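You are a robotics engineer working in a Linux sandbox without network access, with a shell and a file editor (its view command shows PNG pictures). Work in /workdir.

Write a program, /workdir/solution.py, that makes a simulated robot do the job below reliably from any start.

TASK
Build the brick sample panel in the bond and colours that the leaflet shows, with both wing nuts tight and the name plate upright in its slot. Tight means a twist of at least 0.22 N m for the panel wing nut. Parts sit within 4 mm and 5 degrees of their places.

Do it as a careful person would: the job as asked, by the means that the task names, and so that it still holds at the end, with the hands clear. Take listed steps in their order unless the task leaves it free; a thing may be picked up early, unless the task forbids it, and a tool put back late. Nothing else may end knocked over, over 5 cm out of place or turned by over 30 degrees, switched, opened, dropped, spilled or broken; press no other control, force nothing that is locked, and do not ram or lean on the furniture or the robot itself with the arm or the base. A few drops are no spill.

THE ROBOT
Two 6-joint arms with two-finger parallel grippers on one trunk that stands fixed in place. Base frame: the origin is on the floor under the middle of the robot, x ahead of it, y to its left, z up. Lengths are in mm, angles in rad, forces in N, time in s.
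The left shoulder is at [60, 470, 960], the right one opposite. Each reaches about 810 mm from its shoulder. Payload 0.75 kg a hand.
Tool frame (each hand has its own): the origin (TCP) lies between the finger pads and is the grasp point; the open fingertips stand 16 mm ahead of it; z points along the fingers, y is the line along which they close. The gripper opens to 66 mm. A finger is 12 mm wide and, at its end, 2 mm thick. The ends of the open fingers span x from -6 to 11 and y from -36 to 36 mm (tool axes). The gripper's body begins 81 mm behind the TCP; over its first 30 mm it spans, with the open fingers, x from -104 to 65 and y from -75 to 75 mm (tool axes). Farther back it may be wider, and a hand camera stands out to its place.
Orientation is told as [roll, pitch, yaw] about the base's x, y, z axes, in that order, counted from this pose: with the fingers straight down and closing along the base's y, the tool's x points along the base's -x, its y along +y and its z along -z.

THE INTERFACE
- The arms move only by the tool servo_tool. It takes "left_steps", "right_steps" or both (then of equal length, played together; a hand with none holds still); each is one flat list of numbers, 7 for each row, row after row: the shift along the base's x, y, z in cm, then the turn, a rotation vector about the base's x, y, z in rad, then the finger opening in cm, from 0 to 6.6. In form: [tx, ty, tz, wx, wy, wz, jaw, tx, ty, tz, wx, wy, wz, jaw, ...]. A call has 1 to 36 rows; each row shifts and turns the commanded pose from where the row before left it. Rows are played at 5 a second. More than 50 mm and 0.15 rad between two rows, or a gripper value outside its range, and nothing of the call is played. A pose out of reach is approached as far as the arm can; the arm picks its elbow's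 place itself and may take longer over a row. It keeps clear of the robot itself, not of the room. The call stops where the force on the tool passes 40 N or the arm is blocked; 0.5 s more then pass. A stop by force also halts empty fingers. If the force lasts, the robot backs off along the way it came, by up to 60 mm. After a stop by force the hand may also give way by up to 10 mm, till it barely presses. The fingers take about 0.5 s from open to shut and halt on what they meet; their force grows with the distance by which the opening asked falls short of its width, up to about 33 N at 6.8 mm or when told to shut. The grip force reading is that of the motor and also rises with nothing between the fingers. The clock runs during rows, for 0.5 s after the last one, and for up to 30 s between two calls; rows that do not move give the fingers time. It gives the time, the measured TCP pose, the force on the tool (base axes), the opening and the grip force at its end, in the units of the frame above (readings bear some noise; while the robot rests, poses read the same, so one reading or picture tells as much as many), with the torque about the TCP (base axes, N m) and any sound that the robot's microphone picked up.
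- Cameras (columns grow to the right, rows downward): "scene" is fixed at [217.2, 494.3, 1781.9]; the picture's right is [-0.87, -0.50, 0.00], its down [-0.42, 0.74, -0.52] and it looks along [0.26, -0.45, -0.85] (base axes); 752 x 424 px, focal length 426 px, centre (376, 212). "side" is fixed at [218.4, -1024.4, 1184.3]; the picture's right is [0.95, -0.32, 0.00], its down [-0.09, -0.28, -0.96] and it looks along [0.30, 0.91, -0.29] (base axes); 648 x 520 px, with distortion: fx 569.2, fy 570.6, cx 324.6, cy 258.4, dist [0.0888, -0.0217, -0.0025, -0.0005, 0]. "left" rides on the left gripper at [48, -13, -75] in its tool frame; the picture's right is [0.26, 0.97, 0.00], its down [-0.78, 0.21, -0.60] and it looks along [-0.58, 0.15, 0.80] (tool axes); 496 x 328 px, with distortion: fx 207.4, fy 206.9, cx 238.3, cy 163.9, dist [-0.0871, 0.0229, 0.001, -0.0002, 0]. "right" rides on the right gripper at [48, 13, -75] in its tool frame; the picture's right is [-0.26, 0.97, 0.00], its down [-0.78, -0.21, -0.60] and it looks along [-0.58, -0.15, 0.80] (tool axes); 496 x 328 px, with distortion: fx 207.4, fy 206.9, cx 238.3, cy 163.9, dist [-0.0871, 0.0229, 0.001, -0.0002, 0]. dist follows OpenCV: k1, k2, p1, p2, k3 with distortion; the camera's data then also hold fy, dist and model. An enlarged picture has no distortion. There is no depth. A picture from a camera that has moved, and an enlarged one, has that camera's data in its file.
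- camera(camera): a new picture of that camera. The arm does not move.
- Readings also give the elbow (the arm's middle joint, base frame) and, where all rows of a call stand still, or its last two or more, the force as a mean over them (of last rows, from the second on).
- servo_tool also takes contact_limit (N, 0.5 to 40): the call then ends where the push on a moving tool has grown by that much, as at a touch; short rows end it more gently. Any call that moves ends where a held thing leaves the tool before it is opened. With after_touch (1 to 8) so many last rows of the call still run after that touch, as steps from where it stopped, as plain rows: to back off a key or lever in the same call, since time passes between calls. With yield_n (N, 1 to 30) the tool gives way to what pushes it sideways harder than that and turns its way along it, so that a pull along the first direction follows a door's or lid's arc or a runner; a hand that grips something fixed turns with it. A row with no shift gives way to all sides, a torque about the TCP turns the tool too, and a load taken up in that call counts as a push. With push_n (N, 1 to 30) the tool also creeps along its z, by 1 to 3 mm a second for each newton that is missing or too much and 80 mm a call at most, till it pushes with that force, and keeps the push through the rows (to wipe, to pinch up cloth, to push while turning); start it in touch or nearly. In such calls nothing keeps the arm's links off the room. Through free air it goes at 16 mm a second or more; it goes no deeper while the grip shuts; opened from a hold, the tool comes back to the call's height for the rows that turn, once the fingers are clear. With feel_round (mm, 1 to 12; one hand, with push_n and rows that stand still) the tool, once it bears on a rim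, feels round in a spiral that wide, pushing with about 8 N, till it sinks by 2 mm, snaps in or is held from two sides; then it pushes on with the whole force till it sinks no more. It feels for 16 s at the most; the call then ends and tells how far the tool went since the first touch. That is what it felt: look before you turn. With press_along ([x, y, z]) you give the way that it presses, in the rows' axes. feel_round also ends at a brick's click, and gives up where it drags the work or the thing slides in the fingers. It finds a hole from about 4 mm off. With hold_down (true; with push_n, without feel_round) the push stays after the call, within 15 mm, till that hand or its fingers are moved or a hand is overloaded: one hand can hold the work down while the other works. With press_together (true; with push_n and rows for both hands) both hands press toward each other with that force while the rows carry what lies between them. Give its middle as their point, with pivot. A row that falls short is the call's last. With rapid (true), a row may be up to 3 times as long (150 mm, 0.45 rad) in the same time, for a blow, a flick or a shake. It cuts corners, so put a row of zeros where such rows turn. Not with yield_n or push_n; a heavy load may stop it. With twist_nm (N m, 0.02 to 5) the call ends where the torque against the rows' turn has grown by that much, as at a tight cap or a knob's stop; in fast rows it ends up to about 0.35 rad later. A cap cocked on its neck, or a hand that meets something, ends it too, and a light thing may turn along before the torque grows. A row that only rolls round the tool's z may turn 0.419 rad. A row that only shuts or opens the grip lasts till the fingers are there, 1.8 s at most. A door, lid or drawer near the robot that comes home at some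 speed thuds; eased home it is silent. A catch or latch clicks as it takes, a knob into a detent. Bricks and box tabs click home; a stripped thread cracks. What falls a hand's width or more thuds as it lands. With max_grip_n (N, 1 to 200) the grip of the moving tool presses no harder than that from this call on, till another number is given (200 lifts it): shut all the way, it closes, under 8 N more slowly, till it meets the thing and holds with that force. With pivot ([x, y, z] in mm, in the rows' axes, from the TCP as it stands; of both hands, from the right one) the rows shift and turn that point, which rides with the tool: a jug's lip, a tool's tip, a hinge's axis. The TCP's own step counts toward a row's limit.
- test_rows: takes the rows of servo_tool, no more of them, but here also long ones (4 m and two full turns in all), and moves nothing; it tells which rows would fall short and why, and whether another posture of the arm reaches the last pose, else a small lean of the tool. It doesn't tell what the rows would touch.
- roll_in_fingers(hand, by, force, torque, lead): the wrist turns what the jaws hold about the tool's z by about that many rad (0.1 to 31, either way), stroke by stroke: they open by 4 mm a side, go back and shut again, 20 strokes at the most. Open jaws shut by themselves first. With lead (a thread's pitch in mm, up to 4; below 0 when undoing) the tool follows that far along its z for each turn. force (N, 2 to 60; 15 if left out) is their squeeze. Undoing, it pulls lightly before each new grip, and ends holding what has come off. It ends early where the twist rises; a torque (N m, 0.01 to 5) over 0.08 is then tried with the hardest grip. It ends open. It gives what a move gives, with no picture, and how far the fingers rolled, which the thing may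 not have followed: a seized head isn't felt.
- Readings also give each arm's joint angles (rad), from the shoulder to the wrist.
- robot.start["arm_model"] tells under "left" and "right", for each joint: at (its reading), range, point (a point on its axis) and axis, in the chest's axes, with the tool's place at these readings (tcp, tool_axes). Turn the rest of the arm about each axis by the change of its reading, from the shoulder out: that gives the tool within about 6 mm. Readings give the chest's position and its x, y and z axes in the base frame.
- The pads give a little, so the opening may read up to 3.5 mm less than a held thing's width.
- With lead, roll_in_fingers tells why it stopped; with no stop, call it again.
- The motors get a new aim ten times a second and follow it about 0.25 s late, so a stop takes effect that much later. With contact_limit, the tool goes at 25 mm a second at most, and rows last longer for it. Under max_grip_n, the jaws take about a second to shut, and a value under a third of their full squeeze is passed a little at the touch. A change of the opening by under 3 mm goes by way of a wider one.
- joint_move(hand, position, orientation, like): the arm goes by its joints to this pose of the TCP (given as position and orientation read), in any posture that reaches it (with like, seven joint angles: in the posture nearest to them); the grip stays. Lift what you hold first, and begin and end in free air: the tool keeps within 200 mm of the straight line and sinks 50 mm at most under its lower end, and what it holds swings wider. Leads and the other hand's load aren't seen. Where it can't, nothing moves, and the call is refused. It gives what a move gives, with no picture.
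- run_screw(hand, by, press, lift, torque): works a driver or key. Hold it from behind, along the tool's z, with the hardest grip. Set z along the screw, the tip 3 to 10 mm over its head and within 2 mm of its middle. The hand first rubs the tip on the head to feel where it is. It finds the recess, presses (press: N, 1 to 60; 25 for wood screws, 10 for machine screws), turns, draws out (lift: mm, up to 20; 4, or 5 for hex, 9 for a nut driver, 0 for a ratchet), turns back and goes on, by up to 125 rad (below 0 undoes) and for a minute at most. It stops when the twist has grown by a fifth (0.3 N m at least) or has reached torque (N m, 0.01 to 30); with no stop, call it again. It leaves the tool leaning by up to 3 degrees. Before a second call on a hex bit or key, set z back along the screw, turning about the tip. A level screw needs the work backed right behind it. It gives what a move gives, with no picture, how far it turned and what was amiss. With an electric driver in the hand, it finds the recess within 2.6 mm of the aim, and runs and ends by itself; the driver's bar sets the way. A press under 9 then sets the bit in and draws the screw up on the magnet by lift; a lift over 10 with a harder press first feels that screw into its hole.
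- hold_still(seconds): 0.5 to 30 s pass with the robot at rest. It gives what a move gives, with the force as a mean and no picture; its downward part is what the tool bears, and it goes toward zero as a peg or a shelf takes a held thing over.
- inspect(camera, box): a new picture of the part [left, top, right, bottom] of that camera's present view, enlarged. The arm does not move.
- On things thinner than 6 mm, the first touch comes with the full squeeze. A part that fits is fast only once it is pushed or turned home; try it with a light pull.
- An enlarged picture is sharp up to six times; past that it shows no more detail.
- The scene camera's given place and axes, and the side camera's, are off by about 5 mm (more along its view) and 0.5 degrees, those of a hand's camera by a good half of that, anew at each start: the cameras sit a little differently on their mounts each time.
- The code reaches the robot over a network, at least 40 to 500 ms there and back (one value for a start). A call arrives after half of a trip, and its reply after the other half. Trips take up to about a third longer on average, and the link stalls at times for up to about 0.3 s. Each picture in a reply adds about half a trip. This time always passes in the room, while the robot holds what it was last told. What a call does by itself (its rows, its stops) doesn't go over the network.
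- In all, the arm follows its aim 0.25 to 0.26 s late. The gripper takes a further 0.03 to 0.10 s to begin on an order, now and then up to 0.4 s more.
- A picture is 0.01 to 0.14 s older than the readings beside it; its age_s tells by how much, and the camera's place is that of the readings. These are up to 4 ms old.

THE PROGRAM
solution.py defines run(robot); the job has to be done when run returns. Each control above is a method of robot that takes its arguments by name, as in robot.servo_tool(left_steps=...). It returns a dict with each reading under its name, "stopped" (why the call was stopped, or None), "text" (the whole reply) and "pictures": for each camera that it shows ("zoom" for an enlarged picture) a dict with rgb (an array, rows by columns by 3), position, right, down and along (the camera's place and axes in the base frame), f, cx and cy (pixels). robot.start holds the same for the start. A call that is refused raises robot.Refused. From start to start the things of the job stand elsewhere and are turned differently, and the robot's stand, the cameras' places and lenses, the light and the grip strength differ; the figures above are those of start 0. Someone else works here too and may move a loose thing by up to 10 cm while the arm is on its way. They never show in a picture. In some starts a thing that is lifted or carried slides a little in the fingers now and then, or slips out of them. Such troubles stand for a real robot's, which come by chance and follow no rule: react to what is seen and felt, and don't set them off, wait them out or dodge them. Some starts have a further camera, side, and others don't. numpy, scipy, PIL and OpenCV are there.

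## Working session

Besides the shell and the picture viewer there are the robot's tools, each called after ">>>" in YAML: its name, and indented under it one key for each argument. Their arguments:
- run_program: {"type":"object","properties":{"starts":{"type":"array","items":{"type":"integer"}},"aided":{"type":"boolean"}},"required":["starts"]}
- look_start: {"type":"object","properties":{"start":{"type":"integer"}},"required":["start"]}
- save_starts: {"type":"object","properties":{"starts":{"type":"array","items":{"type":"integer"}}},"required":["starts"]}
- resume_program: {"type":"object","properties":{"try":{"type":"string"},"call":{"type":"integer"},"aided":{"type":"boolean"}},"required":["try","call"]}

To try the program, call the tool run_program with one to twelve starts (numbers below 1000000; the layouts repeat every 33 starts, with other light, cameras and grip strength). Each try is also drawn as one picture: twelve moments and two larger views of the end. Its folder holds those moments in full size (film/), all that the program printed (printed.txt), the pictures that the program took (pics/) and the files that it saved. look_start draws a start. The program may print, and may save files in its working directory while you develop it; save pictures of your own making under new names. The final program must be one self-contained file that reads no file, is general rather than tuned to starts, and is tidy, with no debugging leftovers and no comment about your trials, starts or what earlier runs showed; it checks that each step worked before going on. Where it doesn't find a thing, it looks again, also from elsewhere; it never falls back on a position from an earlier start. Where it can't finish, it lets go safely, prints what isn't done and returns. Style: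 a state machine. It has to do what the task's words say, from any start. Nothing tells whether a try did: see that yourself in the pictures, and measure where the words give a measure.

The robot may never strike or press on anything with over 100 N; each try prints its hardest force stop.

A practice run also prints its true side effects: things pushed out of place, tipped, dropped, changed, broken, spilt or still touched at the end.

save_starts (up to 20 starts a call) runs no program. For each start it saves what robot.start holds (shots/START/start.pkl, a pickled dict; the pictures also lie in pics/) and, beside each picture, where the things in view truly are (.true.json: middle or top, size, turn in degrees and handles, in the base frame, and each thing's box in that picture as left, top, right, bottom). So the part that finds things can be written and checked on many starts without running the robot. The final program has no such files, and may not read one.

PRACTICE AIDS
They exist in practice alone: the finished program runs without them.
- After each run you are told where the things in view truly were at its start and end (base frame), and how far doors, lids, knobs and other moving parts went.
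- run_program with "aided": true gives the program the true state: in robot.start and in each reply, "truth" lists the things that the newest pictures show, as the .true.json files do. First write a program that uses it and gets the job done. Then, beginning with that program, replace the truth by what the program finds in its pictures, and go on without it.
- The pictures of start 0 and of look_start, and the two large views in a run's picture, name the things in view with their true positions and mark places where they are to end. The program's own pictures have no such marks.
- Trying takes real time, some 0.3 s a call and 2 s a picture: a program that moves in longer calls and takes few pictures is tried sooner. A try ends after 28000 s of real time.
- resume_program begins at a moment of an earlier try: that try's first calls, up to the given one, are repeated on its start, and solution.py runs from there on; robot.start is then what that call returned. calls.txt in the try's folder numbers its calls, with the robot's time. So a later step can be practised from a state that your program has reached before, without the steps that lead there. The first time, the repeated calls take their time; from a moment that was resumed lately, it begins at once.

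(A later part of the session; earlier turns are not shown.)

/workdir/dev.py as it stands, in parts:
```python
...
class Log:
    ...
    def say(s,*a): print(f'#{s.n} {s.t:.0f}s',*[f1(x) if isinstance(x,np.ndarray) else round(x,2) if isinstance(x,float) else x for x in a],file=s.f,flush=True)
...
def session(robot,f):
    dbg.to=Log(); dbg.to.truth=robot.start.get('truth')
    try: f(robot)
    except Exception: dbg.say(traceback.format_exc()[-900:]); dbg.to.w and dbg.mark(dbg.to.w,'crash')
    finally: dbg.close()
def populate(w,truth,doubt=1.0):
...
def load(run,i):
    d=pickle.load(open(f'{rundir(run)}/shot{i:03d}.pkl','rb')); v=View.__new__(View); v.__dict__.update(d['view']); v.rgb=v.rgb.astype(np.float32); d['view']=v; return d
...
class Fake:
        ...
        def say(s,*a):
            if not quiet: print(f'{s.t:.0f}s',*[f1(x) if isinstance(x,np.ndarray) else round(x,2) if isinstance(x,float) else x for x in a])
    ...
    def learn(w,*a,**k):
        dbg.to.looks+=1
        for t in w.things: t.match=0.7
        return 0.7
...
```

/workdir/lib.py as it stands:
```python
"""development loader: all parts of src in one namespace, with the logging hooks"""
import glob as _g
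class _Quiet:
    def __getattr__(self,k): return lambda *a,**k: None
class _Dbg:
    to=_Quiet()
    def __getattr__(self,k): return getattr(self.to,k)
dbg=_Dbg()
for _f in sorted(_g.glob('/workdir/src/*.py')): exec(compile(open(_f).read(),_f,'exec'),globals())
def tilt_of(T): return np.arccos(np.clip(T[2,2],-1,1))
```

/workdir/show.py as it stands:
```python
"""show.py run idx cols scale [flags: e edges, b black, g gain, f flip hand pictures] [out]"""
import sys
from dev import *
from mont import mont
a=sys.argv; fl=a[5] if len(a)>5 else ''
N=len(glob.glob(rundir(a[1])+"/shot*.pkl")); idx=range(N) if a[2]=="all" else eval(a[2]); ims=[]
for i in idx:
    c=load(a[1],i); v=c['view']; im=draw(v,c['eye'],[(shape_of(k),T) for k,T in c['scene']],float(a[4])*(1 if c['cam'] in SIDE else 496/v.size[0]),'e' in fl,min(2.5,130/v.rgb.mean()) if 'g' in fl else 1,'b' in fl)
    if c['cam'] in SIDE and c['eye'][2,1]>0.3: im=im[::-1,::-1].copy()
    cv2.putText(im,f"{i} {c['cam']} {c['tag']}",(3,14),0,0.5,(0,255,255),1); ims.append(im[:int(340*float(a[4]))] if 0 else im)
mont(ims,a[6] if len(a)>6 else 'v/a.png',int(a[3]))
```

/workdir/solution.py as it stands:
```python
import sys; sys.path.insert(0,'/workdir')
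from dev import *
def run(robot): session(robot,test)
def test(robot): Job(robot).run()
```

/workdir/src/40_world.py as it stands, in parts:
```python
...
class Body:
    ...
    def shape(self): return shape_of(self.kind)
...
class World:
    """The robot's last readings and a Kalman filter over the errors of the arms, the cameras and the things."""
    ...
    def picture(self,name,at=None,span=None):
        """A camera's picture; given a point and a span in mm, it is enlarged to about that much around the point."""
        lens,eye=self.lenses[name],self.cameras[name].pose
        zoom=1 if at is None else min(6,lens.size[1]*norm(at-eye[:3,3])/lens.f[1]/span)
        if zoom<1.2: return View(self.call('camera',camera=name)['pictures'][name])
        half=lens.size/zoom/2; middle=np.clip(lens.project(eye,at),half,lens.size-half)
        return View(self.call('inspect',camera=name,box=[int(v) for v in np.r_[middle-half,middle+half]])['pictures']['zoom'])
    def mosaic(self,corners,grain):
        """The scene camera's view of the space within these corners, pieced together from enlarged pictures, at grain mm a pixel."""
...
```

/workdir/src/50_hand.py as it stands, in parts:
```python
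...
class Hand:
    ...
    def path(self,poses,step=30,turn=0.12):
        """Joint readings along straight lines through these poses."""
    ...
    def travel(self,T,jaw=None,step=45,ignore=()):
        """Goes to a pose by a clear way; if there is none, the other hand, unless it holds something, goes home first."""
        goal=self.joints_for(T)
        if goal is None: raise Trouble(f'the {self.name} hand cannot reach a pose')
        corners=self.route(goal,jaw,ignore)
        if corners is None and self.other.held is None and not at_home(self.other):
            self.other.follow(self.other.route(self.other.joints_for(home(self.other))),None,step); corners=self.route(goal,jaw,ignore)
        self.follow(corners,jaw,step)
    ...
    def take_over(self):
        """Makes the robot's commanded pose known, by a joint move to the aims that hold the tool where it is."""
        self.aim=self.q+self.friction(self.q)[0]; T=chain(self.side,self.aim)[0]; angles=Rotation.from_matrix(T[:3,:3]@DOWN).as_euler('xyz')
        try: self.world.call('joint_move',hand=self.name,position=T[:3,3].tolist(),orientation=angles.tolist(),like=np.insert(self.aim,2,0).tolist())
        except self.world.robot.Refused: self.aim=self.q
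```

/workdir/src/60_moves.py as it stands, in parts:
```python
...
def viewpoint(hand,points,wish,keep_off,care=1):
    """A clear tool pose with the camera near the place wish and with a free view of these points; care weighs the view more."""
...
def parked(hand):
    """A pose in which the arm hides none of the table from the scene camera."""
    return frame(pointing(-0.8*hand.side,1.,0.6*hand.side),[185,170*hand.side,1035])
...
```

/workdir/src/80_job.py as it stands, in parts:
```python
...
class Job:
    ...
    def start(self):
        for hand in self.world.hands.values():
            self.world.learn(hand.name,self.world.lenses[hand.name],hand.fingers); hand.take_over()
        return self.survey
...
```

```bash
cd /workdir && python3 show.py 056_start106 "[3]" 1 2.4 e v/a.png && python3 show.py 056_start106 "[18,20,21,23,13]" 3 1.1 e v/b.png; cat src/30_vision.py replay.py
```

```text
# Matching the models' edges to a picture
class View:
    """A picture with its lens. Normal coordinates are x / z and y / z in the camera's frame."""
    def __init__(self,picture):
        self.rgb=picture['rgb'].astype(np.float32); self.size=np.array(self.rgb.shape[1::-1])
        self.f=np.array([picture['f'],picture.get('fy',picture['f'])],float)
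        self.centre=np.array([picture['cx'],picture['cy']],float)-0.5
        self.distortion=picture.get('dist')
        self.told=frame(axes(picture['along'],np.array(picture['down'])),picture['position'])
        self.low,self.high=(self.normal(np.array([[u,self.centre[1]],[self.centre[0],v]])).diagonal() for u,v in ((0,0),self.size))
    def pixel(self,n):
        if self.distortion is not None:
            k1,k2,p1,p2,k3=self.distortion[:5]; x,y=n[...,0],n[...,1]; r=x*x+y*y; gain=1+r*(k1+r*(k2+r*k3))
            n=np.stack([x*gain+2*p1*x*y+p2*(r+2*x*x),y*gain+p1*(r+2*y*y)+2*p2*x*y],-1)
        return n*self.f+self.centre
    def normal(self,pixels):
        n=(pixels-self.centre)/self.f
        for _ in range(0 if self.distortion is None else 12): n=n+(pixels-self.pixel(n))/self.f
        return n
    def project(self,eye,points):
        X=(np.asarray(points,float)-eye[:3,3])@eye[:3,:3]
        return self.pixel(np.clip(X[...,:2]/np.maximum(X[...,2:],1e-3),-2,2))
    def rays(self,eye,pixels):
        n=self.normal(np.asarray(pixels,float)); return np.concatenate([n,np.ones(n.shape[:-1]+(1,))],-1)@eye[:3,:3].T
    def inside(self,pixels,margin=0): return ((pixels>=margin)&(pixels<=self.size-1-margin)).all(-1)
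    def sample(self,pixels):
        count=pixels.size//2; grid=np.zeros((-(-max(count,1)//1024)*1024,2),np.float32); grid[:count]=pixels.reshape(-1,2)
        colours=cv2.remap(self.rgb,grid.reshape(-1,1024,2),None,cv2.INTER_LINEAR,borderMode=cv2.BORDER_REPLICATE)
        return colours.reshape(-1,3)[:count].reshape(pixels.shape[:-1]+(3,))

def cast(scene,origin,rays):
    """For each ray into a scene of (shape, pose) pairs, of what it hits first: the depth, the paint, the number and how far the face looks up."""
    depth=np.full(len(rays),np.inf,np.float32); paint=np.full(len(rays),PAINT['unknown']); owner=np.full(len(rays),-1); up=np.zeros(len(rays))
    rays=rays.astype(np.float32)
    for number,(shape,T) in enumerate(scene):
        start=((origin-T[:3,3])@T[:3,:3]).astype(np.float32); local=rays@T[:3,:3].astype(np.float32); local[local==0]=1e-9
        t0,t1=(shape.low-start)/local,(shape.high-start)/local
        near_by=np.nonzero(np.maximum(np.minimum(t0,t1).max(1),0)<np.maximum(t0,t1).min(1))[0]
        if not len(near_by): continue
        planes=shape.planes.reshape(-1,4); slope=local[near_by]@planes[:,:3].T; slope[slope==0]=1e-9
        t=(-(planes[:,:3]@start+planes[:,3])/slope).reshape(len(near_by),-1,MOST_PLANES); slope=slope.reshape(t.shape)
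        fronts=np.where(slope<0,t,-np.inf); enter,leave=fronts.max(2),np.where(slope>0,t,np.inf).min(2)
        enter[(enter>leave)|(enter<0)]=np.inf; first=enter.min(1); nearer=first<depth[near_by]; hit=near_by[nearer]; solid=enter.argmin(1)[nearer]
        depth[hit],paint[hit],owner[hit]=first[nearer],shape.paints[solid],number
        up[hit]=shape.planes[solid,fronts[nearer,solid].argmax(1),:3]@T[2,:3]
    return depth,paint,owner,up

def edges_in_view(view,eye,scene,wanted):
    """The wanted things' edges that face the camera, cut to the picture: their table rows and their ends in the camera's frame."""
    table=[]
    for number in wanted:
        shape,T=scene[number]; E,R=shape.edges,T[:3,:3].T
        table.append(np.column_stack([apply(T,E[:,:3]),apply(T,E[:,3:6]),E[:,6:9]@R,E[:,9:12]@R,E[:,12:],np.full(len(E),number),np.arange(len(E))]))
    table=np.vstack(table); A,B,face1,face2,radius=table[:,:3],table[:,3:6],table[:,6:9],table[:,9:12],table[:,12]
    to_eye=eye[:3,3]-A; across=unit(np.cross(B-A,to_eye)); ridge=unit(face1+face2)
    front1,front2,bar=(face1*to_eye).sum(1)>radius,(face2*to_eye).sum(1)>radius,(face1==face2).all(1)
    outline=across*np.where(bar,1,np.sign((across*ridge).sum(1)))[:,None]
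    bulge=np.where((front1&front2&~bar)[:,None],ridge,outline)*radius[:,None]
    A,B=(A+bulge-eye[:3,3])@eye[:3,:3],(B+bulge-eye[:3,3])@eye[:3,:3]
    first,last=np.zeros(len(table)),np.ones(len(table))
    for wall in ([0,0,1,-15],[1,0,-view.low[0],0],[-1,0,view.high[0],0],[0,1,-view.low[1],0],[0,-1,view.high[1],0]):
        a,b=A@wall[:3]+wall[3],B@wall[:3]+wall[3]; t=a/np.where(a==b,1e-9,a-b)
        first=np.where(a<0,np.maximum(first,np.where(b<0,2,t)),first); last=np.where(b<0,np.minimum(last,t),last)
    keep=(front1|front2|bar)&(last>first)&(table[:,13]>0)
    return table[keep],(A+(B-A)*first[:,None])[keep],(A+(B-A)*last[:,None])[keep]

class Pieces:
    """Short visible pieces of the wanted things' edges, with the paints that the models have on their two sides."""
    def __init__(self,view,eye,scene,wanted,length=12):
        table,A,B=edges_in_view(view,eye,scene,wanted)
        a,b=A[:,:2]/A[:,2:],B[:,:2]/B[:,2:]; size=norm(b-a)*view.f[0]
        count=np.where(size>1.5,np.maximum(1,np.round(size/length)),0).astype(int); e=np.repeat(np.arange(len(table)),count)
        along=(np.arange(len(e))-np.repeat(np.cumsum(count)-count,count)+0.5)/count[e]
        middle=a[e]+(b-a)[e]*along[:,None]; half=(b-a)[e]/count[e,None]*0.4; z=1/((1-along)/A[e,2]+along/B[e,2])
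        across=unit(np.column_stack([-half[:,1],half[:,0]])); aside=2*across/view.f[0]
        probes=np.stack([middle-half,middle+half,middle-aside,middle+aside]).reshape(-1,2)
        depth,paint,owner,up=(found.reshape(4,-1) for found in cast(scene,eye[:3,3],np.column_stack([probes,np.ones(len(probes))])@eye[:3,:3].T))
        slack=2+np.abs(z*z*(1/B[e,2]-1/A[e,2]))/count[e]*0.5+0.01*z; foreign=owner[2:]!=table[e,16]
        sides=np.where(table[e,14:15]>=0,table[e,14:16],paint[2:].T).astype(int)
        keep=(depth[:2]>z-slack).all(0)&view.inside(view.pixel(middle),3)&~(sides==PAINT['black']).all(1)
        keep&=~(foreign&((paint[2:]==PAINT['black'])|(depth[2:]<0.9*z-slack-12))).any(0)
        self.view,self.eye,self.middle,self.half,self.across,self.sides=view,eye,middle[keep],half[keep],across[keep],sides[keep]
        self.up=up[2:].T[keep]
        self.depth,self.owner,self.edge=z[keep],table[e,16][keep].astype(int),table[e,17][keep].astype(int)
        self.weight=(table[e,13]*np.minimum(1,size[e]/count[e]/length)**0.5)[keep]
        self.points=apply(eye,np.column_stack([self.middle,np.ones(len(self.depth))])*self.depth[:,None])
    def __len__(self): return len(self.depth)
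    def response(self,centre=np.zeros(3)):
        """By how many pixels each piece moves across itself for a small shift and turn about centre."""
        push=np.column_stack([self.across,-(self.across*self.middle).sum(1)])*self.view.f[0]/self.depth[:,None]@self.eye[:3,:3].T
        return np.hstack([push,np.cross(self.points-centre,push)])
    def steps(self,reach,count):
        """The best fitting steps in colour across each piece: their offsets in pixels and their merits."""
        view=self.view; offsets=np.arange(-reach-4,reach+5)
        across=offsets[:,None,None]*self.across[:,None,None]/view.f[0]
        pixels=view.pixel(self.middle[:,None,None]+across+np.linspace(-1,1,5)[:,None]*self.half[:,None,None])
        profile=view.sample(pixels).mean(2); slope=gaussian_filter1d(profile,0.9,axis=1,order=1); level=gaussian_filter1d(profile,4,axis=1)+15
        light=(slope*unit(level)).sum(-1); strength=np.sqrt(light**2+9*norm(slope-light[...,None]*unit(level))**2)/norm(level)
        weights=np.array([0.17,1,1]); shades=tints(profile)*weights; seen=shades[:,6:-2]-shades[:,2:-6]
        expected=np.diff(TINTS[self.sides]+SHADE*(1-np.clip(self.up,0,1))[...,None],axis=1)*weights
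        unknown=(self.sides==PAINT['unknown']).any(1)&(self.sides!=PAINT['black']).all(1)
        sure=np.where(unknown[:,None],0,np.minimum(norm(expected)/0.15+0.15,1))
        fit=sure*np.clip(1.18*(unit(seen)*unit(expected)).sum(-1)-0.14,0.03,1)+(1-sure)*0.66
        a,b,c=strength[:,3:-5],strength[:,4:-4],strength[:,5:-3]
        peak=(b>a)&(b>=c)&view.inside(pixels[:,4:-4,2],1)
        merit=peak*fit*b*b/(b*b+0.033**2)*(0.55+0.45*np.minimum(b/0.15,1))
        at=offsets[4:-4]+np.clip(0.5*(a-c)/np.minimum(a-2*b+c,-1e-9),-0.5,0.5); best=np.argsort(-merit,axis=1)[:,:count]
        return np.take_along_axis(at,best,1),np.take_along_axis(merit,best,1)

def tints(rgb):
    """A colour as the logarithms of its brightness, of red over green and of green over blue."""
    log=np.log(rgb+10); return np.stack([log.mean(-1),log[...,0]-log[...,1],log[...,1]-log[...,2]],-1)
def matches(at,merit,moved=0.,width=0.9):
    """How well each piece lies on a step after it has moved."""
    return (merit*np.exp(-0.5*((at-np.asarray(moved)[...,None])/width)**2)).max(-1)
def seek(J,at,merit,weight,count):
    """So many promising values of the unit normal x that moves the pieces by J x, found by random trials."""
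    random=np.random.default_rng(0); reach=int(np.abs(at).max())+3; some=random.random(len(J))<250/len(J)
    table=matches(at[some],merit[some],np.arange(-reach,reach+1.)[:,None],2.5); table=(table-table.mean(0))*weight[some]
    def trials(shape,size): return size*random.standard_normal(shape+J.shape[1:])*random.uniform(0.3,1.3,shape+(1,))
    def score(X): return table[np.clip(np.rint(X@J[some].T).astype(int)+reach,0,2*reach),np.arange(some.sum())].sum(-1)
    X=trials((150*count,),1); X=X[np.argsort(-score(X))[:count]]
    for size in (0.3,0.12):
        near=np.vstack([X[None],X+trials((40,count),size)]); X=near[score(near).argmax(0),np.arange(count)]
    return X
def fit(J,at,merit,weight,prior,widths,starts=1):
    """The x, unit normal about prior, that moves the pieces by J x onto steps, and its information matrix."""
    size=J.shape[1]; X=np.zeros((1,size))
    if starts>1: X=np.vstack([X,seek(J,at,merit,weight,starts-1)])
    for width in widths:
        miss=at-(X@J.T)[:,:,None]; share=merit*np.exp(-0.5*(miss/width)**2); total=share.sum(2)
        gain=weight/(total+0.12)/(width**2+0.3)/3
        information=(J.T*(total*gain)[:,None])@J+np.eye(size)
        X=X+np.linalg.solve(information,(((share*miss).sum(2)*gain)@J+prior-X)[...,None])[...,0]
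    best=np.argmax(matches(at,merit,X@J.T,max(widths[-1],0.9))@weight-0.5*norm(X-prior)**2)
    return X[best],information[best]
def agreement(view,eye,scene,number,doubt):
    """How much a picture speaks for one thing of a scene that may move within its doubt, its mean match, and its pose then."""
    T=scene[number][1]; pieces=Pieces(view,eye,scene,[number])
    if len(pieces)<4: return 0.,0.,T
    J=pieces.response()@adjoint(T)*doubt; spread=np.percentile(norm(J),90); at,merit=pieces.steps(int(np.clip(2.5*spread+2,4,30)),5)
    x,_=fit(J,at,merit,pieces.weight,np.zeros(6),[2,1.5,1.2,0.9,0.8],6 if spread>1.5 else 1); move=x*doubt
    match=np.average(matches(at,merit,J@x),weights=pieces.weight)
    return (match-0.22)*pieces.weight.sum()-0.25*x@x,match,T@frame(rotation(move[3:]),move[:3])
"""estimation-only replay of logged shots"""
from dev import *
import sys,re
RUNS=['050','051','052','053','054_start24','054_start25','054_start26','054_start27']
ARM=('limb','gripper','finger -','finger +')
def pic(v): return dict(rgb=v.rgb,f=v.f[0],fy=v.f[1],cx=v.centre[0]+0.5,cy=v.centre[1]+0.5,dist=v.distortion,along=v.told[:3,2],down=v.told[:3,1],position=v.told[:3,3])
class R0: pass
class Count:
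    def __init__(s): s.n=0
    def say(s,*a): s.n+=a[0]=='REOPENED'
    def __getattr__(s,k): return lambda *a,**k:None
def replay(run,upto=999,verbose=False,hook=None):
    dbg.to=Count()
    n=min(upto,len(glob.glob(rundir(run)+'/shot*.pkl'))); first=[load(run,i) for i in range(3)]
    r=R0(); r.start=dict(first[0]['r'],pictures={c['cam']:pic(c['view']) for c in first}); w=World(r); out=[]; prev=0; last=[]; mine=[]; was=[]
    for i in range(n):
        c=load(run,i); w.readings=dict(c['r'],time=i); name=c['cam']
        if name=='side': continue
        grips=[P for k,P in c['scene'] if k=='gripper']; logged=[(k,P) for k,P in c['scene'] if k not in ARM][2:]
        for h,G in zip(w.hands.values(),grips): h.load=c['load'][h.name]; h.jaw=h.gap if h.gap>0.5 else 0
        if i<2: w.learn(name,c['view'],w.hands[name].fingers); continue
        if i==2: continue
        if c['n']==prev and i<12: continue
        prev=c['n']
        if i==3:
            text=open(rundir(run)+'/log.txt').read().split(' look 3 ')[0]
            for k,xyz,yaw in re.findall(r'found ([a-z ]+) \[(.*)\] (\S+)',text):
                mine+=take_in(w,Find(0,'plate in holder' if k=='plate' else k,k,place(*map(float,xyz.split()),float(yaw)*DEG)),name,c['view'])
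            last=logged; was=[None]*len(mine); assert [t.kind for t in mine]==[k for k,_ in logged]
        B=[P for k,P in logged if k=='base'][0]; B0=[P for k,P in last if k=='base'][0]
        new,now,left=[],[],list(range(len(last)))
        for j,(k,P) in enumerate(logged):
            same=[a for a in left if last[a][0]==k]
            a=j if [x for x,_ in last]==[x for x,_ in logged] else min(same,key=lambda a:norm(last[a][1][:3,3]-P[:3,3]),default=None)
            if a is not None and [x for x,_ in last]!=[x for x,_ in logged] and norm(last[a][1][:3,3]-P[:3,3])>15: a=None
            holder=None
            for h,G in zip(w.hands.values(),grips):
                if h.load and k.split()[0] in MASS and MASS[k.split()[0]]==h.load:
                    at=apply(inverse(P)@G,FINGERTIP-4*EZ); sh=shape_of(k)
                    if ((at>sh.low-6)&(at<sh.high+6)).all(): holder=h,G
            t=mine[a] if a is not None else Body(w,k,w.base.pose@inverse(B)@P,lying(2,1,P))
            if a is not None:
                left.remove(a)
                if holder:
                    if was[a] is not holder[0]: t.put(holder[0].pose@inverse(holder[1])@P,doubt_of(1.5,1.2),holder[0])
                    else: t.loosen(doubt_of(0.7,0.5))
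                elif was[a] is not None or norm(difference(inverse(B0)@last[a][1],inverse(B)@P)*np.repeat([1,40],3))>7:
                    t.put(w.base.pose@inverse(B)@P,doubt_of((1.5,1.5,0.7),(0.3,2,0.5)),w.base if P[2,3]>744 else None)
            new.append(t); now.append(holder and holder[0])
        mine,last,was=new,logged,now; w.things=w.things[:2]+mine
        h=w.hands.get(name); before=h and inverse(w.base.pose)@h.pose
        if hook: hook(w,i,c)
        q=w.learn(name,c['view'],least_quality=0.38 if h and i<10 else 0.25)
        if h:
            d=difference(before,inverse(w.base.pose)@h.pose); d[:3]-=0; out.append((i,name=='left',q,norm(d[:3]),norm(d[3:])/DEG,dbg.to.n)); dbg.to.n=0
            if verbose: print(i,name,f'q{q:.2f}',f1(d[:3]),f1(d[3:]/DEG),'R'*int(out[-1][5]))
    return w,np.array(out)
def params(w):
    for h in w.hands.values():
        m=w.mean; a=m[h.slot]/DEG
        print('  ',h.name[0],'stand',f1(m[h.stand.slot][:3]),f1(m[h.stand.slot][3:]/DEG,2),'off',f1(a[:6]),'give',f1(a[6:11],2),'play',f1(a[11:14],2),'cam',f1(m[h.camera.slot][:3]),f1(m[h.camera.slot][3:]/DEG,2))
def summary(run,o):
    e,l=o[o[:,0]<10],o[o[:,0]>=10]
    return f'{run:12s} early q {e[:,2].mean():.3f} | later q {l[:,2].mean():.3f} min {l[:,2].min():.2f} shift {l[:,3].mean():.2f} max {l[:,3].max():.1f} turn {l[:,4].mean():.2f} reopened {o[:,5].sum():.0f}'
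if __name__=='__main__':
    t=time.time(); w,o=replay(sys.argv[1],int(sys.argv[2]),True); params(w); print(summary(sys.argv[1],o),time.time()-t)
```

View /workdir/v/a.png

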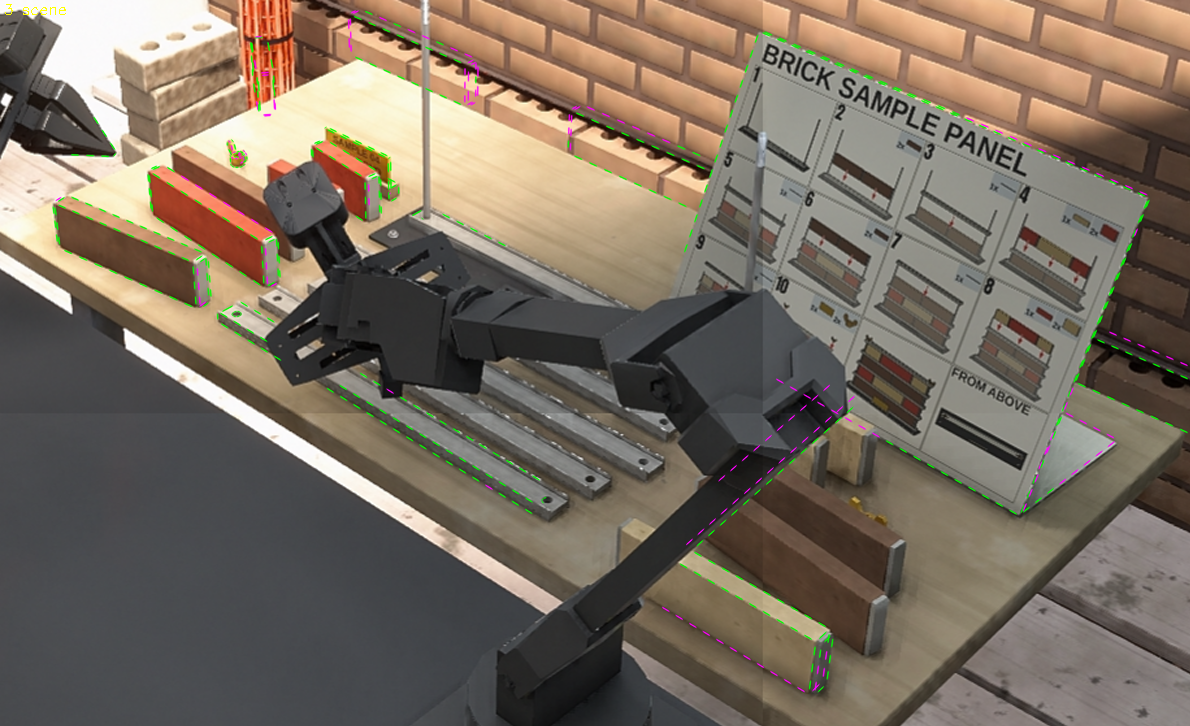

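View /workdir/v/b.png

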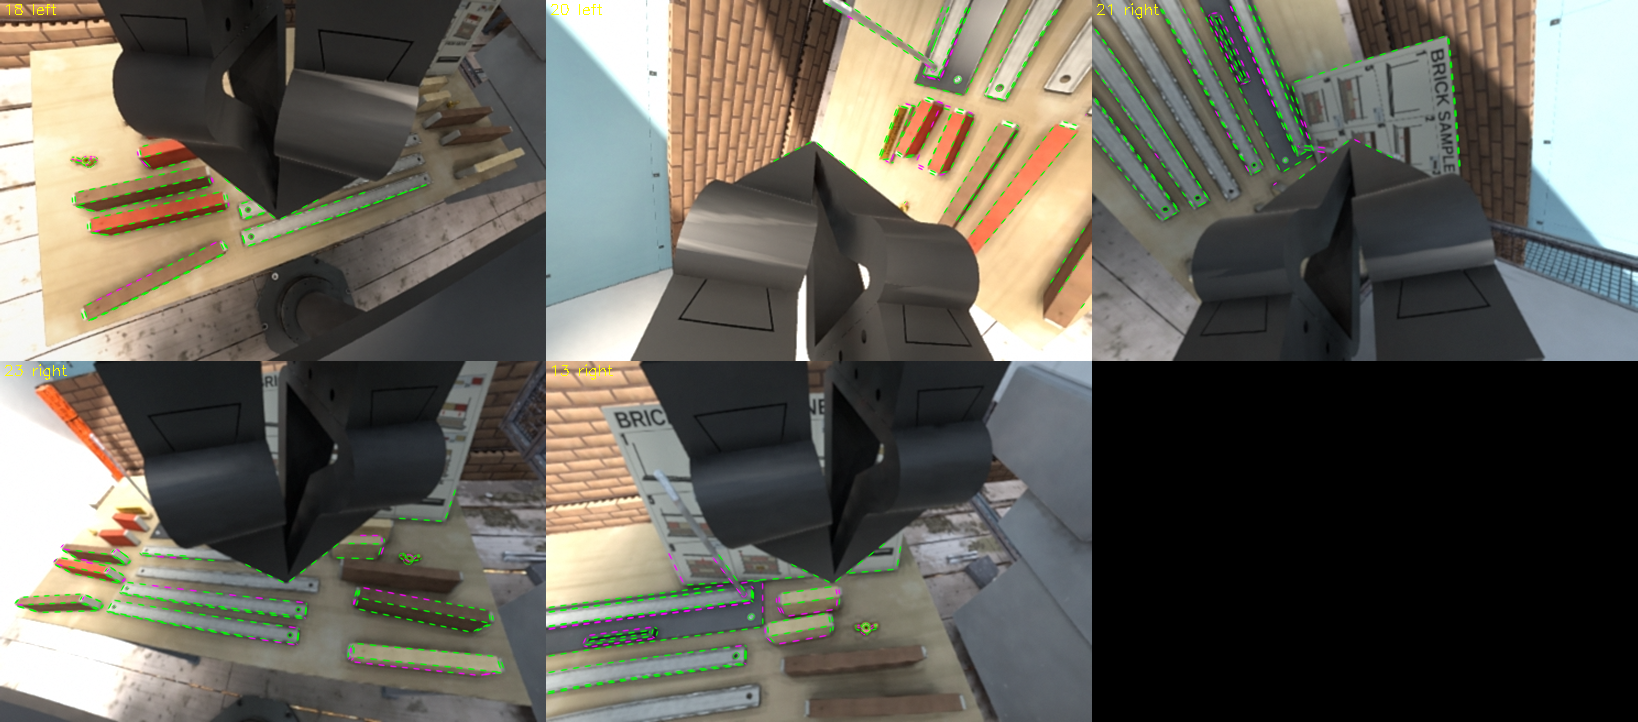

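```bash
cd /workdir && cat > t37.py <<'E'
from dev import *
for n in sorted(map(int,os.listdir('shots'))):
    s=pickle.load(open(f'shots/{n}/start.pkl','rb')); p=s['pictures']['scene']
    print(n,np.array(p['position']).round(),np.array(p['along']),round(p['f']),p['rgb'].shape[:2],'side' in s['pictures'] and np.array(s['pictures']['side']['position']).round())
for r in sorted(glob.glob('runs/05*')):
    try: c=load(os.path.basename(r),2); print(r,c['eye'][:3,3].round(),c['view'].size)
    except Exception as e: print(r,e)
E
python3 t37.py; cat src/20_shapes.py
```

```text
0 [ 217.  494. 1782.] [ 0.26 -0.45 -0.85] 426 (424, 752) [  218. -1024.  1184.]
1 [ 161.  629. 1666.] [ 0.34 -0.56 -0.75] 431 (424, 752) [ 234. -962. 1376.]
2 [  72.  493. 1830.] [ 0.33 -0.4  -0.86] 442 (424, 752) [-407. 1067. 1321.]
3 [ 142.  790. 1564.] [ 0.33 -0.68 -0.65] 448 (424, 752) [  13. -950. 1170.]
4 [ 300. -727. 1721.] [ 0.19  0.54 -0.82] 425 (424, 752) [ 168.  862. 1296.]
5 [ 772. -640. 1676.] [-0.3   0.51 -0.8 ] 402 (424, 752) [ -586. -1361.  1530.]
6 [-216. -994. 2322.] [ 0.34  0.5  -0.79] 582 (424, 752) [  64.  908. 1277.]
7 [ 760. -659. 1697.] [-0.3   0.53 -0.8 ] 418 (424, 752) [ 145. -986. 1264.]
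8 [ 808. -583. 1688.] [-0.34  0.49 -0.81] 412 (424, 752) [ 117. -925. 1176.]
9 [-276.  900. 2346.] [ 0.4  -0.46 -0.79] 582 (424, 752) [  98.  926. 1271.]
10 [ 315.  804. 1584.] [ 0.1  -0.71 -0.7 ] 426 (424, 752) [   1. -885. 1284.]
11 [ 165. -841. 1499.] [ 0.27  0.73 -0.63] 401 (424, 752) [-199. 1127. 1431.]
12 [ 288. -761. 1620.] [ 0.21  0.63 -0.75] 401 (424, 752) [  54.  853. 1361.]
13 [  87.  773. 1566.] [ 0.38 -0.66 -0.65] 446 (424, 752) [ -72. 1632. 1460.]
14 [ 733.  476. 1814.] [-0.3  -0.35 -0.89] 478 (424, 752) [ 167.  985. 1164.]
15 [ 212. -703. 1674.] [ 0.2   0.58 -0.79] 408 (424, 752) [  61.  865. 1352.]
16 [ -19. -567. 1788.] [ 0.39  0.42 -0.82] 465 (424, 752) [ -352. -1151.  1396.]
17 [   6. -537. 1733.] [ 0.42  0.44 -0.8 ] 460 (424, 752) [  81. -965. 1138.]
18 [ 148. -817. 1513.] [ 0.28  0.71 -0.64] 404 (424, 752) [  35. 1680. 1297.]
19 [ 117. -693. 1651.] [ 0.31  0.58 -0.75] 421 (424, 752) [  94.  852. 1331.]
33 [ 133. 1010. 1743.] [ 0.29 -0.72 -0.63] 582 (424, 752) [ -264. -1089.  1501.]
34 [ 235. -912. 1478.] [ 0.31  0.74 -0.6 ] 415 (424, 752) [ -34.  808. 1186.]
35 [ 237. -806. 1608.] [ 0.19  0.66 -0.72] 410 (424, 752) [  13.  909. 1275.]
36 [ 200. -587. 1816.] [ 0.2   0.45 -0.87] 424 (424, 752) [ 721. 1578. 1686.]
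37 [ 106.  482. 1764.] [ 0.39 -0.44 -0.81] 471 (424, 752) [  23.  832. 1186.]
38 [ 744. -660. 1673.] [-0.28  0.53 -0.8 ] 400 (424, 752) [ -455. -1371.  1699.]
runs/050_start20 [  16.  711. 2049.] [837 779]
runs/051_start21 [  79.  786. 1521.] [838 665]
runs/052_start22 [-225.  635. 2031.] [920 724]
runs/053_start23 [ 549.  824. 1582.] [614 754]
runs/054_start24 [ 616. -705. 1700.] [603 766]
runs/054_start25 [ 113. -784. 1570.] [818 731]
runs/054_start26 [   6.  425. 1803.] [929 765]
runs/054_start27 [-557.  907. 2190.] [916 653]
runs/055_start26 [   6.  426. 1801.] [929 765]
runs/055_start34 [ 235. -912. 1478.] [750 688]
runs/056_start103 [-397.  874. 2207.] [903 705]
runs/056_start106 [ -706. -1100.  1901.] [916 559]
runs/056_start111 [  42.  496. 1769.] [909 741]
runs/056_start115 [ 529.  805. 1537.] [666 619]
# The job and solid models of its parts and of the gripper
COURSES=(('full brown','full brown'),('half red','full buff','half red'),('full brown','full brown'),('half buff','full red','half buff'))
TABLE_Z=740.
FULL,HALF,SLIP_HEIGHT,SLIP_THICK=203.,101.5,57.,20.
RAIL_LENGTH,RAIL_WIDTH,WEB,LIP=444.6,27.,6.,3.5
ROD_Y,ROD_TOP,CHANNEL_FLOOR,FOOT_THICK=208.4,280.,14.,5.5
SLOT_X,SLOT_TOP,SLOT_WIDTH,SLOT_LENGTH,BLOCK_WIDTH,BLOCK_LENGTH=-48.,18.,5.5,102.,15.5,112.
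PLATE_LENGTH,PLATE_HEIGHT,PLATE_THICK,HOLDER_FLOOR,HOLDER_TOP=100.,46.,4.,5.,17.
HUB_RADIUS,HUB_HEIGHT,NUT_HEIGHT,WING_THICK=8.1,11.5,23.,3.9
TIP_Z,TIP_X0,TIP_X1=16.,-1.8,9.
COLOURS=dict(table=(4.75,0.12,0.2),steel=(4.97,0.02,0.04),dark=(4.3,0.02,0.02),brown=(4.5,0.25,0.21),red=(4.55,0.73,0.28),buff=(5.05,0.11,0.25),mortar=(4.95,0.03,0.06),brass=(4.7,0.21,0.8),yellow=(5.1,0.16,0.9),wood=(5.2,0.15,0.25),hole=(3.6,0.01,0.02),paper=(5.3,0.05,0.08),black=(3.8,0.04,0.05),unknown=(5.2,0.08,0.08))
PAINT={name:number for number,name in enumerate(COLOURS)}
TINTS,SHADE=np.array(list(COLOURS.values())),np.array([-0.47,0.01,0.015])
MOST_PLANES=10

class Shape:
    """Convex solids that hide and block things, the edges that pictures are matched on, and balls that fill it."""
    def __init__(self): self.planes=[]; self.paints=[]; self.corners=[]; self.edges=[]; self.balls=[]
    def hull(self,corners,paint):
        planes=np.unique(ConvexHull(corners).equations.round(3),axis=0)
        self.planes.append(np.vstack([planes,np.tile(planes[:1],(MOST_PLANES-len(planes),1))]))
        self.paints.append(PAINT[paint]); self.corners+=list(corners)
        return self
    def edge(self,start,end,face1,face2,radius=0.,weight=1.,sides=(-1,-1)):
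        """An edge between two faces, rounded with a radius. With equal faces it is the outline of a round bar."""
        self.edges.append(np.r_[start,end,unit(face1),unit(face2),radius,weight,sides]); return self
    def box(self,low,high,paint,radius=0.,weights=(1,1,1),skip=()):
        """A box; weights are for its edges along x, y and z, and skip names faces (axis, 0 or 1) without edges."""
        self.hull(list(itertools.product(*zip(low,high))),paint)
        inner=np.array([low,high],float)+[[radius],[-radius]]
        for axis,i,j in itertools.product(range(3),(0,1),(0,1)):
            u,v=(axis+1)%3,(axis+2)%3
            if weights[axis] and (u,i) not in skip and (v,j) not in skip:
                ends=inner.copy(); ends[:,u],ends[:,v]=inner[i,u],inner[j,v]
                self.edge(*ends,np.eye(3)[u]*(2*i-1),np.eye(3)[v]*(2*j-1),radius,weights[axis])
        return self
    def block(self,low,high,paint): return self.box(low,high,paint,weights=(0,0,0))
    def post(self,x,y,bottom,top,radius,paint):
        self.hull([[x+radius*np.cos(a),y+radius*np.sin(a),z] for a in np.arange(8)*np.pi/4 for z in (bottom,top)],paint)
        return self.edge([x,y,bottom],[x,y,top],EZ,EZ,radius).edge([x,y,top],[x,y,bottom],EZ,EZ,radius)
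    def marking(self,corners,inner,outer,weight=1.):
        """An anticlockwise outline on a face that looks up."""
        for start,end in zip(corners,np.roll(corners,-1,0)):
            self.edge(start,end,EZ+[0,1e-3,0],EZ,0,weight,(PAINT[inner],PAINT[outer]))
        return self
    def rim(self,centre,radius,up,weight=1.):
        """The edge at one end of an upright cylinder."""
        corners=circle(centre,radius,10)
        for start,end in zip(corners,np.roll(corners,-1,0)): self.edge(start,end,up*EZ,(start+end)/2-centre,0,weight)
        return self
    def fill(self,low,high,radius):
        rows=[np.linspace(a+radius,b-radius,int(np.ceil((b-a-2*radius)/(1.3*radius)))+1) if b-a>2*radius else [(a+b)/2] for a,b in zip(low,high)]
        self.balls+=[[*centre,radius] for centre in itertools.product(*rows)]; return self
    def done(self):
        self.planes,self.paints,self.edges=np.array(self.planes,np.float32),np.array(self.paints),np.array(self.edges).reshape(-1,16)
        self.low,self.high,self.balls=np.min(self.corners,0),np.max(self.corners,0),np.array(self.balls).reshape(-1,4)
        self.middle=(self.low+self.high)/2
        self.bounds=np.array(Shape().block(self.low,self.high,'unknown').planes) if len(self.balls) else self.planes
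        return self

def circle(centre,radius,count=8):
    """A polygon whose sides' middles lie about on the circle."""
    a=np.arange(count)*2*np.pi/count
    return np.array(centre)+radius/np.cos(0.85*np.pi/count)*np.column_stack([np.cos(a),np.sin(a),0*a])
def slip_shape(colour,length):
    end=length/2; shape=Shape().box([-10,4.5-end,0],[10,end-4.5,SLIP_HEIGHT],colour,1.2,(0.7,1,0.7))
    shape.box([-8.8,-end,1],[8.8,5-end,SLIP_HEIGHT-1],'mortar',1.5,(0.5,0,0.5),[(1,1)])
    shape.box([-8.8,end-5,1],[8.8,end,SLIP_HEIGHT-1],'mortar',1.5,(0.5,0,0.5),[(1,0)])
    return shape.fill([-10,-end,0],[10,end,SLIP_HEIGHT],10)
def add_channel(shape,bottom,top,lips_below):
    """A rail's web with its lips."""
    end,side=RAIL_LENGTH/2,RAIL_WIDTH/2; shape.block([-side,-end,bottom],[side,end,top],'steel')
    for k in (-1,1):
        for z,up,lip in ((top,1,LIP),(bottom,-1,LIP*lips_below)):
            if lip: shape.hull([[k*x,y,z+up*h] for x,h in ((11,0),(side,0),(side,lip),(side-1,lip),(11,2)) for y in (-end,end)],'steel')
            shape.edge([k*side,-end,z+up*lip],[k*side,end,z+up*lip],k*EX,up*EZ)
            shape.edge([-side,k*end,z],[side,k*end,z],k*EY,up*EZ)
        for j in (-1,1): shape.edge([j*side,k*end,bottom-LIP*lips_below],[j*side,k*end,top+LIP],j*EX,k*EY)
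    return shape
def rail_shape():
    shape=add_channel(Shape(),LIP,LIP+WEB,True)
    for k in (-1,1): shape.marking(circle([0,k*ROD_Y,LIP+WEB],4.5),'hole','steel',1.5)
    return shape.fill([-RAIL_WIDTH/2,-RAIL_LENGTH/2,0],[RAIL_WIDTH/2,RAIL_LENGTH/2,WEB+2*LIP],9)
def add_pocket(shape,x,bottom,top,paint,weight):
    """A block with a slot for the name plate."""
    shape.box([x-BLOCK_WIDTH/2,-BLOCK_LENGTH/2,bottom],[x+BLOCK_WIDTH/2,BLOCK_LENGTH/2,top],paint,0,(weight,)*3)
    return shape.marking(np.array([[-1,-1,0],[1,-1,0],[1,1,0],[-1,1,0]])*[SLOT_WIDTH/2,SLOT_LENGTH/2,0]+[x,0,top],'hole',paint,2*weight*(paint=='dark'))
def base_shape():
    shape=Shape().box([-60.5,-239.5,0],[29,239.5,FOOT_THICK],'dark',0,(1,1,0),[(2,0)])
    add_channel(shape,FOOT_THICK,CHANNEL_FLOOR,False); add_pocket(shape,SLOT_X,FOOT_THICK,SLOT_TOP,'dark',0.4)
    for k in (-1,1):
        shape.post(0,k*ROD_Y,CHANNEL_FLOOR,ROD_TOP,4,'steel').marking(circle([-40.5,k*220,7],5),'steel','dark',0.6)
        shape.rim(np.array([0,k*ROD_Y,ROD_TOP]),3,1,0.5)
    return shape
def table_shape():
    """The table's top, in the frame of the panel's base."""
    return Shape().block([-325,-550,-25],[225,550,0],'table')
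def leaflet_shape():
    """The leaflet's stand, with the origin in the middle of the board's lower edge."""
    half,lean,high,deep=211,114,281.5,156.5
    board=np.array([[0,half,0],[0,-half,0],[lean,-half,high],[lean,half,high]],float); front=[-high,0,lean]
    shape=Shape().hull(np.vstack([board,board+3*EX]),'paper').box([0,-half,0],[deep,half,2],'paper',0,(0.5,0.5,0),[(2,0),(0,0)])
    for start,end,side in zip(board,np.roll(board,-1,0),(-EZ,-EY,board[2]-board[1],EY)):
        shape.edge(start,end,front,side).edge(start+3*EX,end+3*EX,-np.array(front),side,0,0.2)
    return shape
def plate_shape(bottom=0):
    low,high=[-PLATE_THICK/2,-PLATE_LENGTH/2,bottom],[PLATE_THICK/2,PLATE_LENGTH/2,bottom+PLATE_HEIGHT]
    return Shape().box(low,high,'yellow',0.4,(0.5,1,1)).fill(low,high,5)
def nut_shape():
    shape=Shape().post(0,0,0,HUB_HEIGHT,HUB_RADIUS,'brass').rim(HUB_HEIGHT*EZ,HUB_RADIUS,1).rim(0*EZ,HUB_RADIUS,-1)
    shape.marking(circle(HUB_HEIGHT*EZ,4.4),'unknown','brass',0.7)
    outline=np.array([[0,7.8,4.6],[0,20,13.7],[0,20,20],[0,17,NUT_HEIGHT],[0,11,NUT_HEIGHT],[0,6.3,12]])
    for wing in (outline,outline@rz(np.pi)):
        shape.hull(np.vstack([wing+WING_THICK/2*EX,wing-WING_THICK/2*EX]),'brass')
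        for start,end,k in ((a,b,k) for a,b in zip(wing,wing[1:]) for k in (-1,1)):
            outward=np.cross(end-start,EX)*np.sign(wing[0,1])
            shape.edge(start+k*WING_THICK/2*EX,end+k*WING_THICK/2*EX,k*EX,outward)
    return shape.fill([-8,-20,0],[8,20,NUT_HEIGHT],8)
def finger_shape(k):
    """The finger on the tool's side k, with its pad at y = 0."""
    def section(z,x0,x1,inner,outer): return [[x0,k*inner,z],[x1,k*inner,z],[x1,k*outer,z],[x0,k*outer,z]]
    tip,root=section(15.4,-1.7,8.5,-0.25,0.1),section(-20,-13.3,15.5,2.9,15.7)
    middle,knuckle=section(-36,-16,20,3,27),section(-50,-16,22,3,48)
    shape=Shape().hull(tip+root,'black').hull(root+middle,'black').hull(middle+knuckle,'black').hull(knuckle+section(-75,-16,22,3,48),'black')
    faces=np.array([[-1,0,0.15],[0,-k,0],[1,0,0.15],[0,k,0.48]])
    for i in range(4): shape.edge(tip[i],root[i],faces[i],faces[(i+1)%4])
    shape.edge(tip[0],tip[1],faces[1],EZ,0,2).edge(tip[2],tip[3],faces[3],EZ,0,2)
    for z,radius in ((14,2),(9,3),(2,4.5),(-7,6.5),(-18,9),(-32,13)):
        shape.balls+=[[3.5+x*max(0,9-0.22*z-radius),k*radius,z,radius] for x in (-1,1)]
    shape.balls+=[[3.5+x*(7-0.2*z),2*k,z,2] for z in range(-4,-50,-9) for x in (-1,1)]
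    return shape.fill([-12,min(0,k*46),-70],[20,max(0,k*46),-38],15)
def gripper_shape():
    shape=Shape()
    for low,high,radius in (([-24,-76,-102],[28,76,-74],13),([-31,-56,-102],[30,56,-74],14),([-39,-38,-102],[33,38,-74],14),
            ([-104,-24,-140],[-45,24,-90],16),([-45,-32,-160],[28,32,-102],22),([-25,-30,-225],[25,30,-160],27)):
        shape.block(low,high,'black').fill(low,high,radius)
    return shape.fill([38,-22,-98],[70,22,-68],14)

@functools.lru_cache(None)
def shape_of(kind):
    """The model of a kind of thing; a slip's kind is its size and colour, as in 'full red'."""
    size,_,colour=kind.partition(' ')
    if size in ('full','half'): return slip_shape(colour,FULL if size=='full' else HALF).done()
    makers={'rail':rail_shape,'base':base_shape,'table':table_shape,'leaflet':leaflet_shape,'plate':plate_shape,'nut':nut_shape,'gripper':gripper_shape,
        'holder':lambda:add_pocket(Shape(),0,0,HOLDER_TOP,'wood',0.7),'plate in holder':lambda:add_pocket(plate_shape(HOLDER_FLOOR),0,0,HOLDER_TOP,'wood',0.7),
        'finger -':lambda:finger_shape(-1),'finger +':lambda:finger_shape(1),
        'platform':lambda:Shape().block([-300,-700,800],[170,700,900],'black'),'limb':lambda:Shape().block([-32,-32,-20],[32,32,320],'black')}
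    return makers[kind]().done()
```

```bash
cd /workdir && cat > sol_gather.py <<'E'
import sys; sys.path.insert(0,'/workdir')
from dev import *
def run(robot): session(robot,test)
def test(robot):
    w=World(robot); populate(w,robot.start['truth']); pickle.dump(robot.start['truth'],open('truth0.pkl','wb'))
    for h in w.hands.values(): w.learn(h.name,w.lenses[h.name],h.fingers); h.take_over()
    for name in ('right','left'): w.hands[name].travel(parked(w.hands[name]),0)
    def keep(name,view): dbg.say('look',dbg.to.keep(w,name,view),name)
    keep('scene',w.mosaic(list(itertools.product((310,830),(-570,530),(TABLE_Z,TABLE_Z+60))),1.3))
    for name,x,y in LOOKOUTS:
        hand=w.hands[name]; points=[[x+dx,y+dy,TABLE_Z+30] for dx in (-130,0,130) for dy in (-130,0,130)]
        hand.travel(viewpoint(hand,points,[min(x-110,420),0.9*y,1150],[],4),0); keep(name,w.picture(name))
    dbg.say('missing','{}')
E
cp sol_gather.py solution.py
```

```text
(no output)
```

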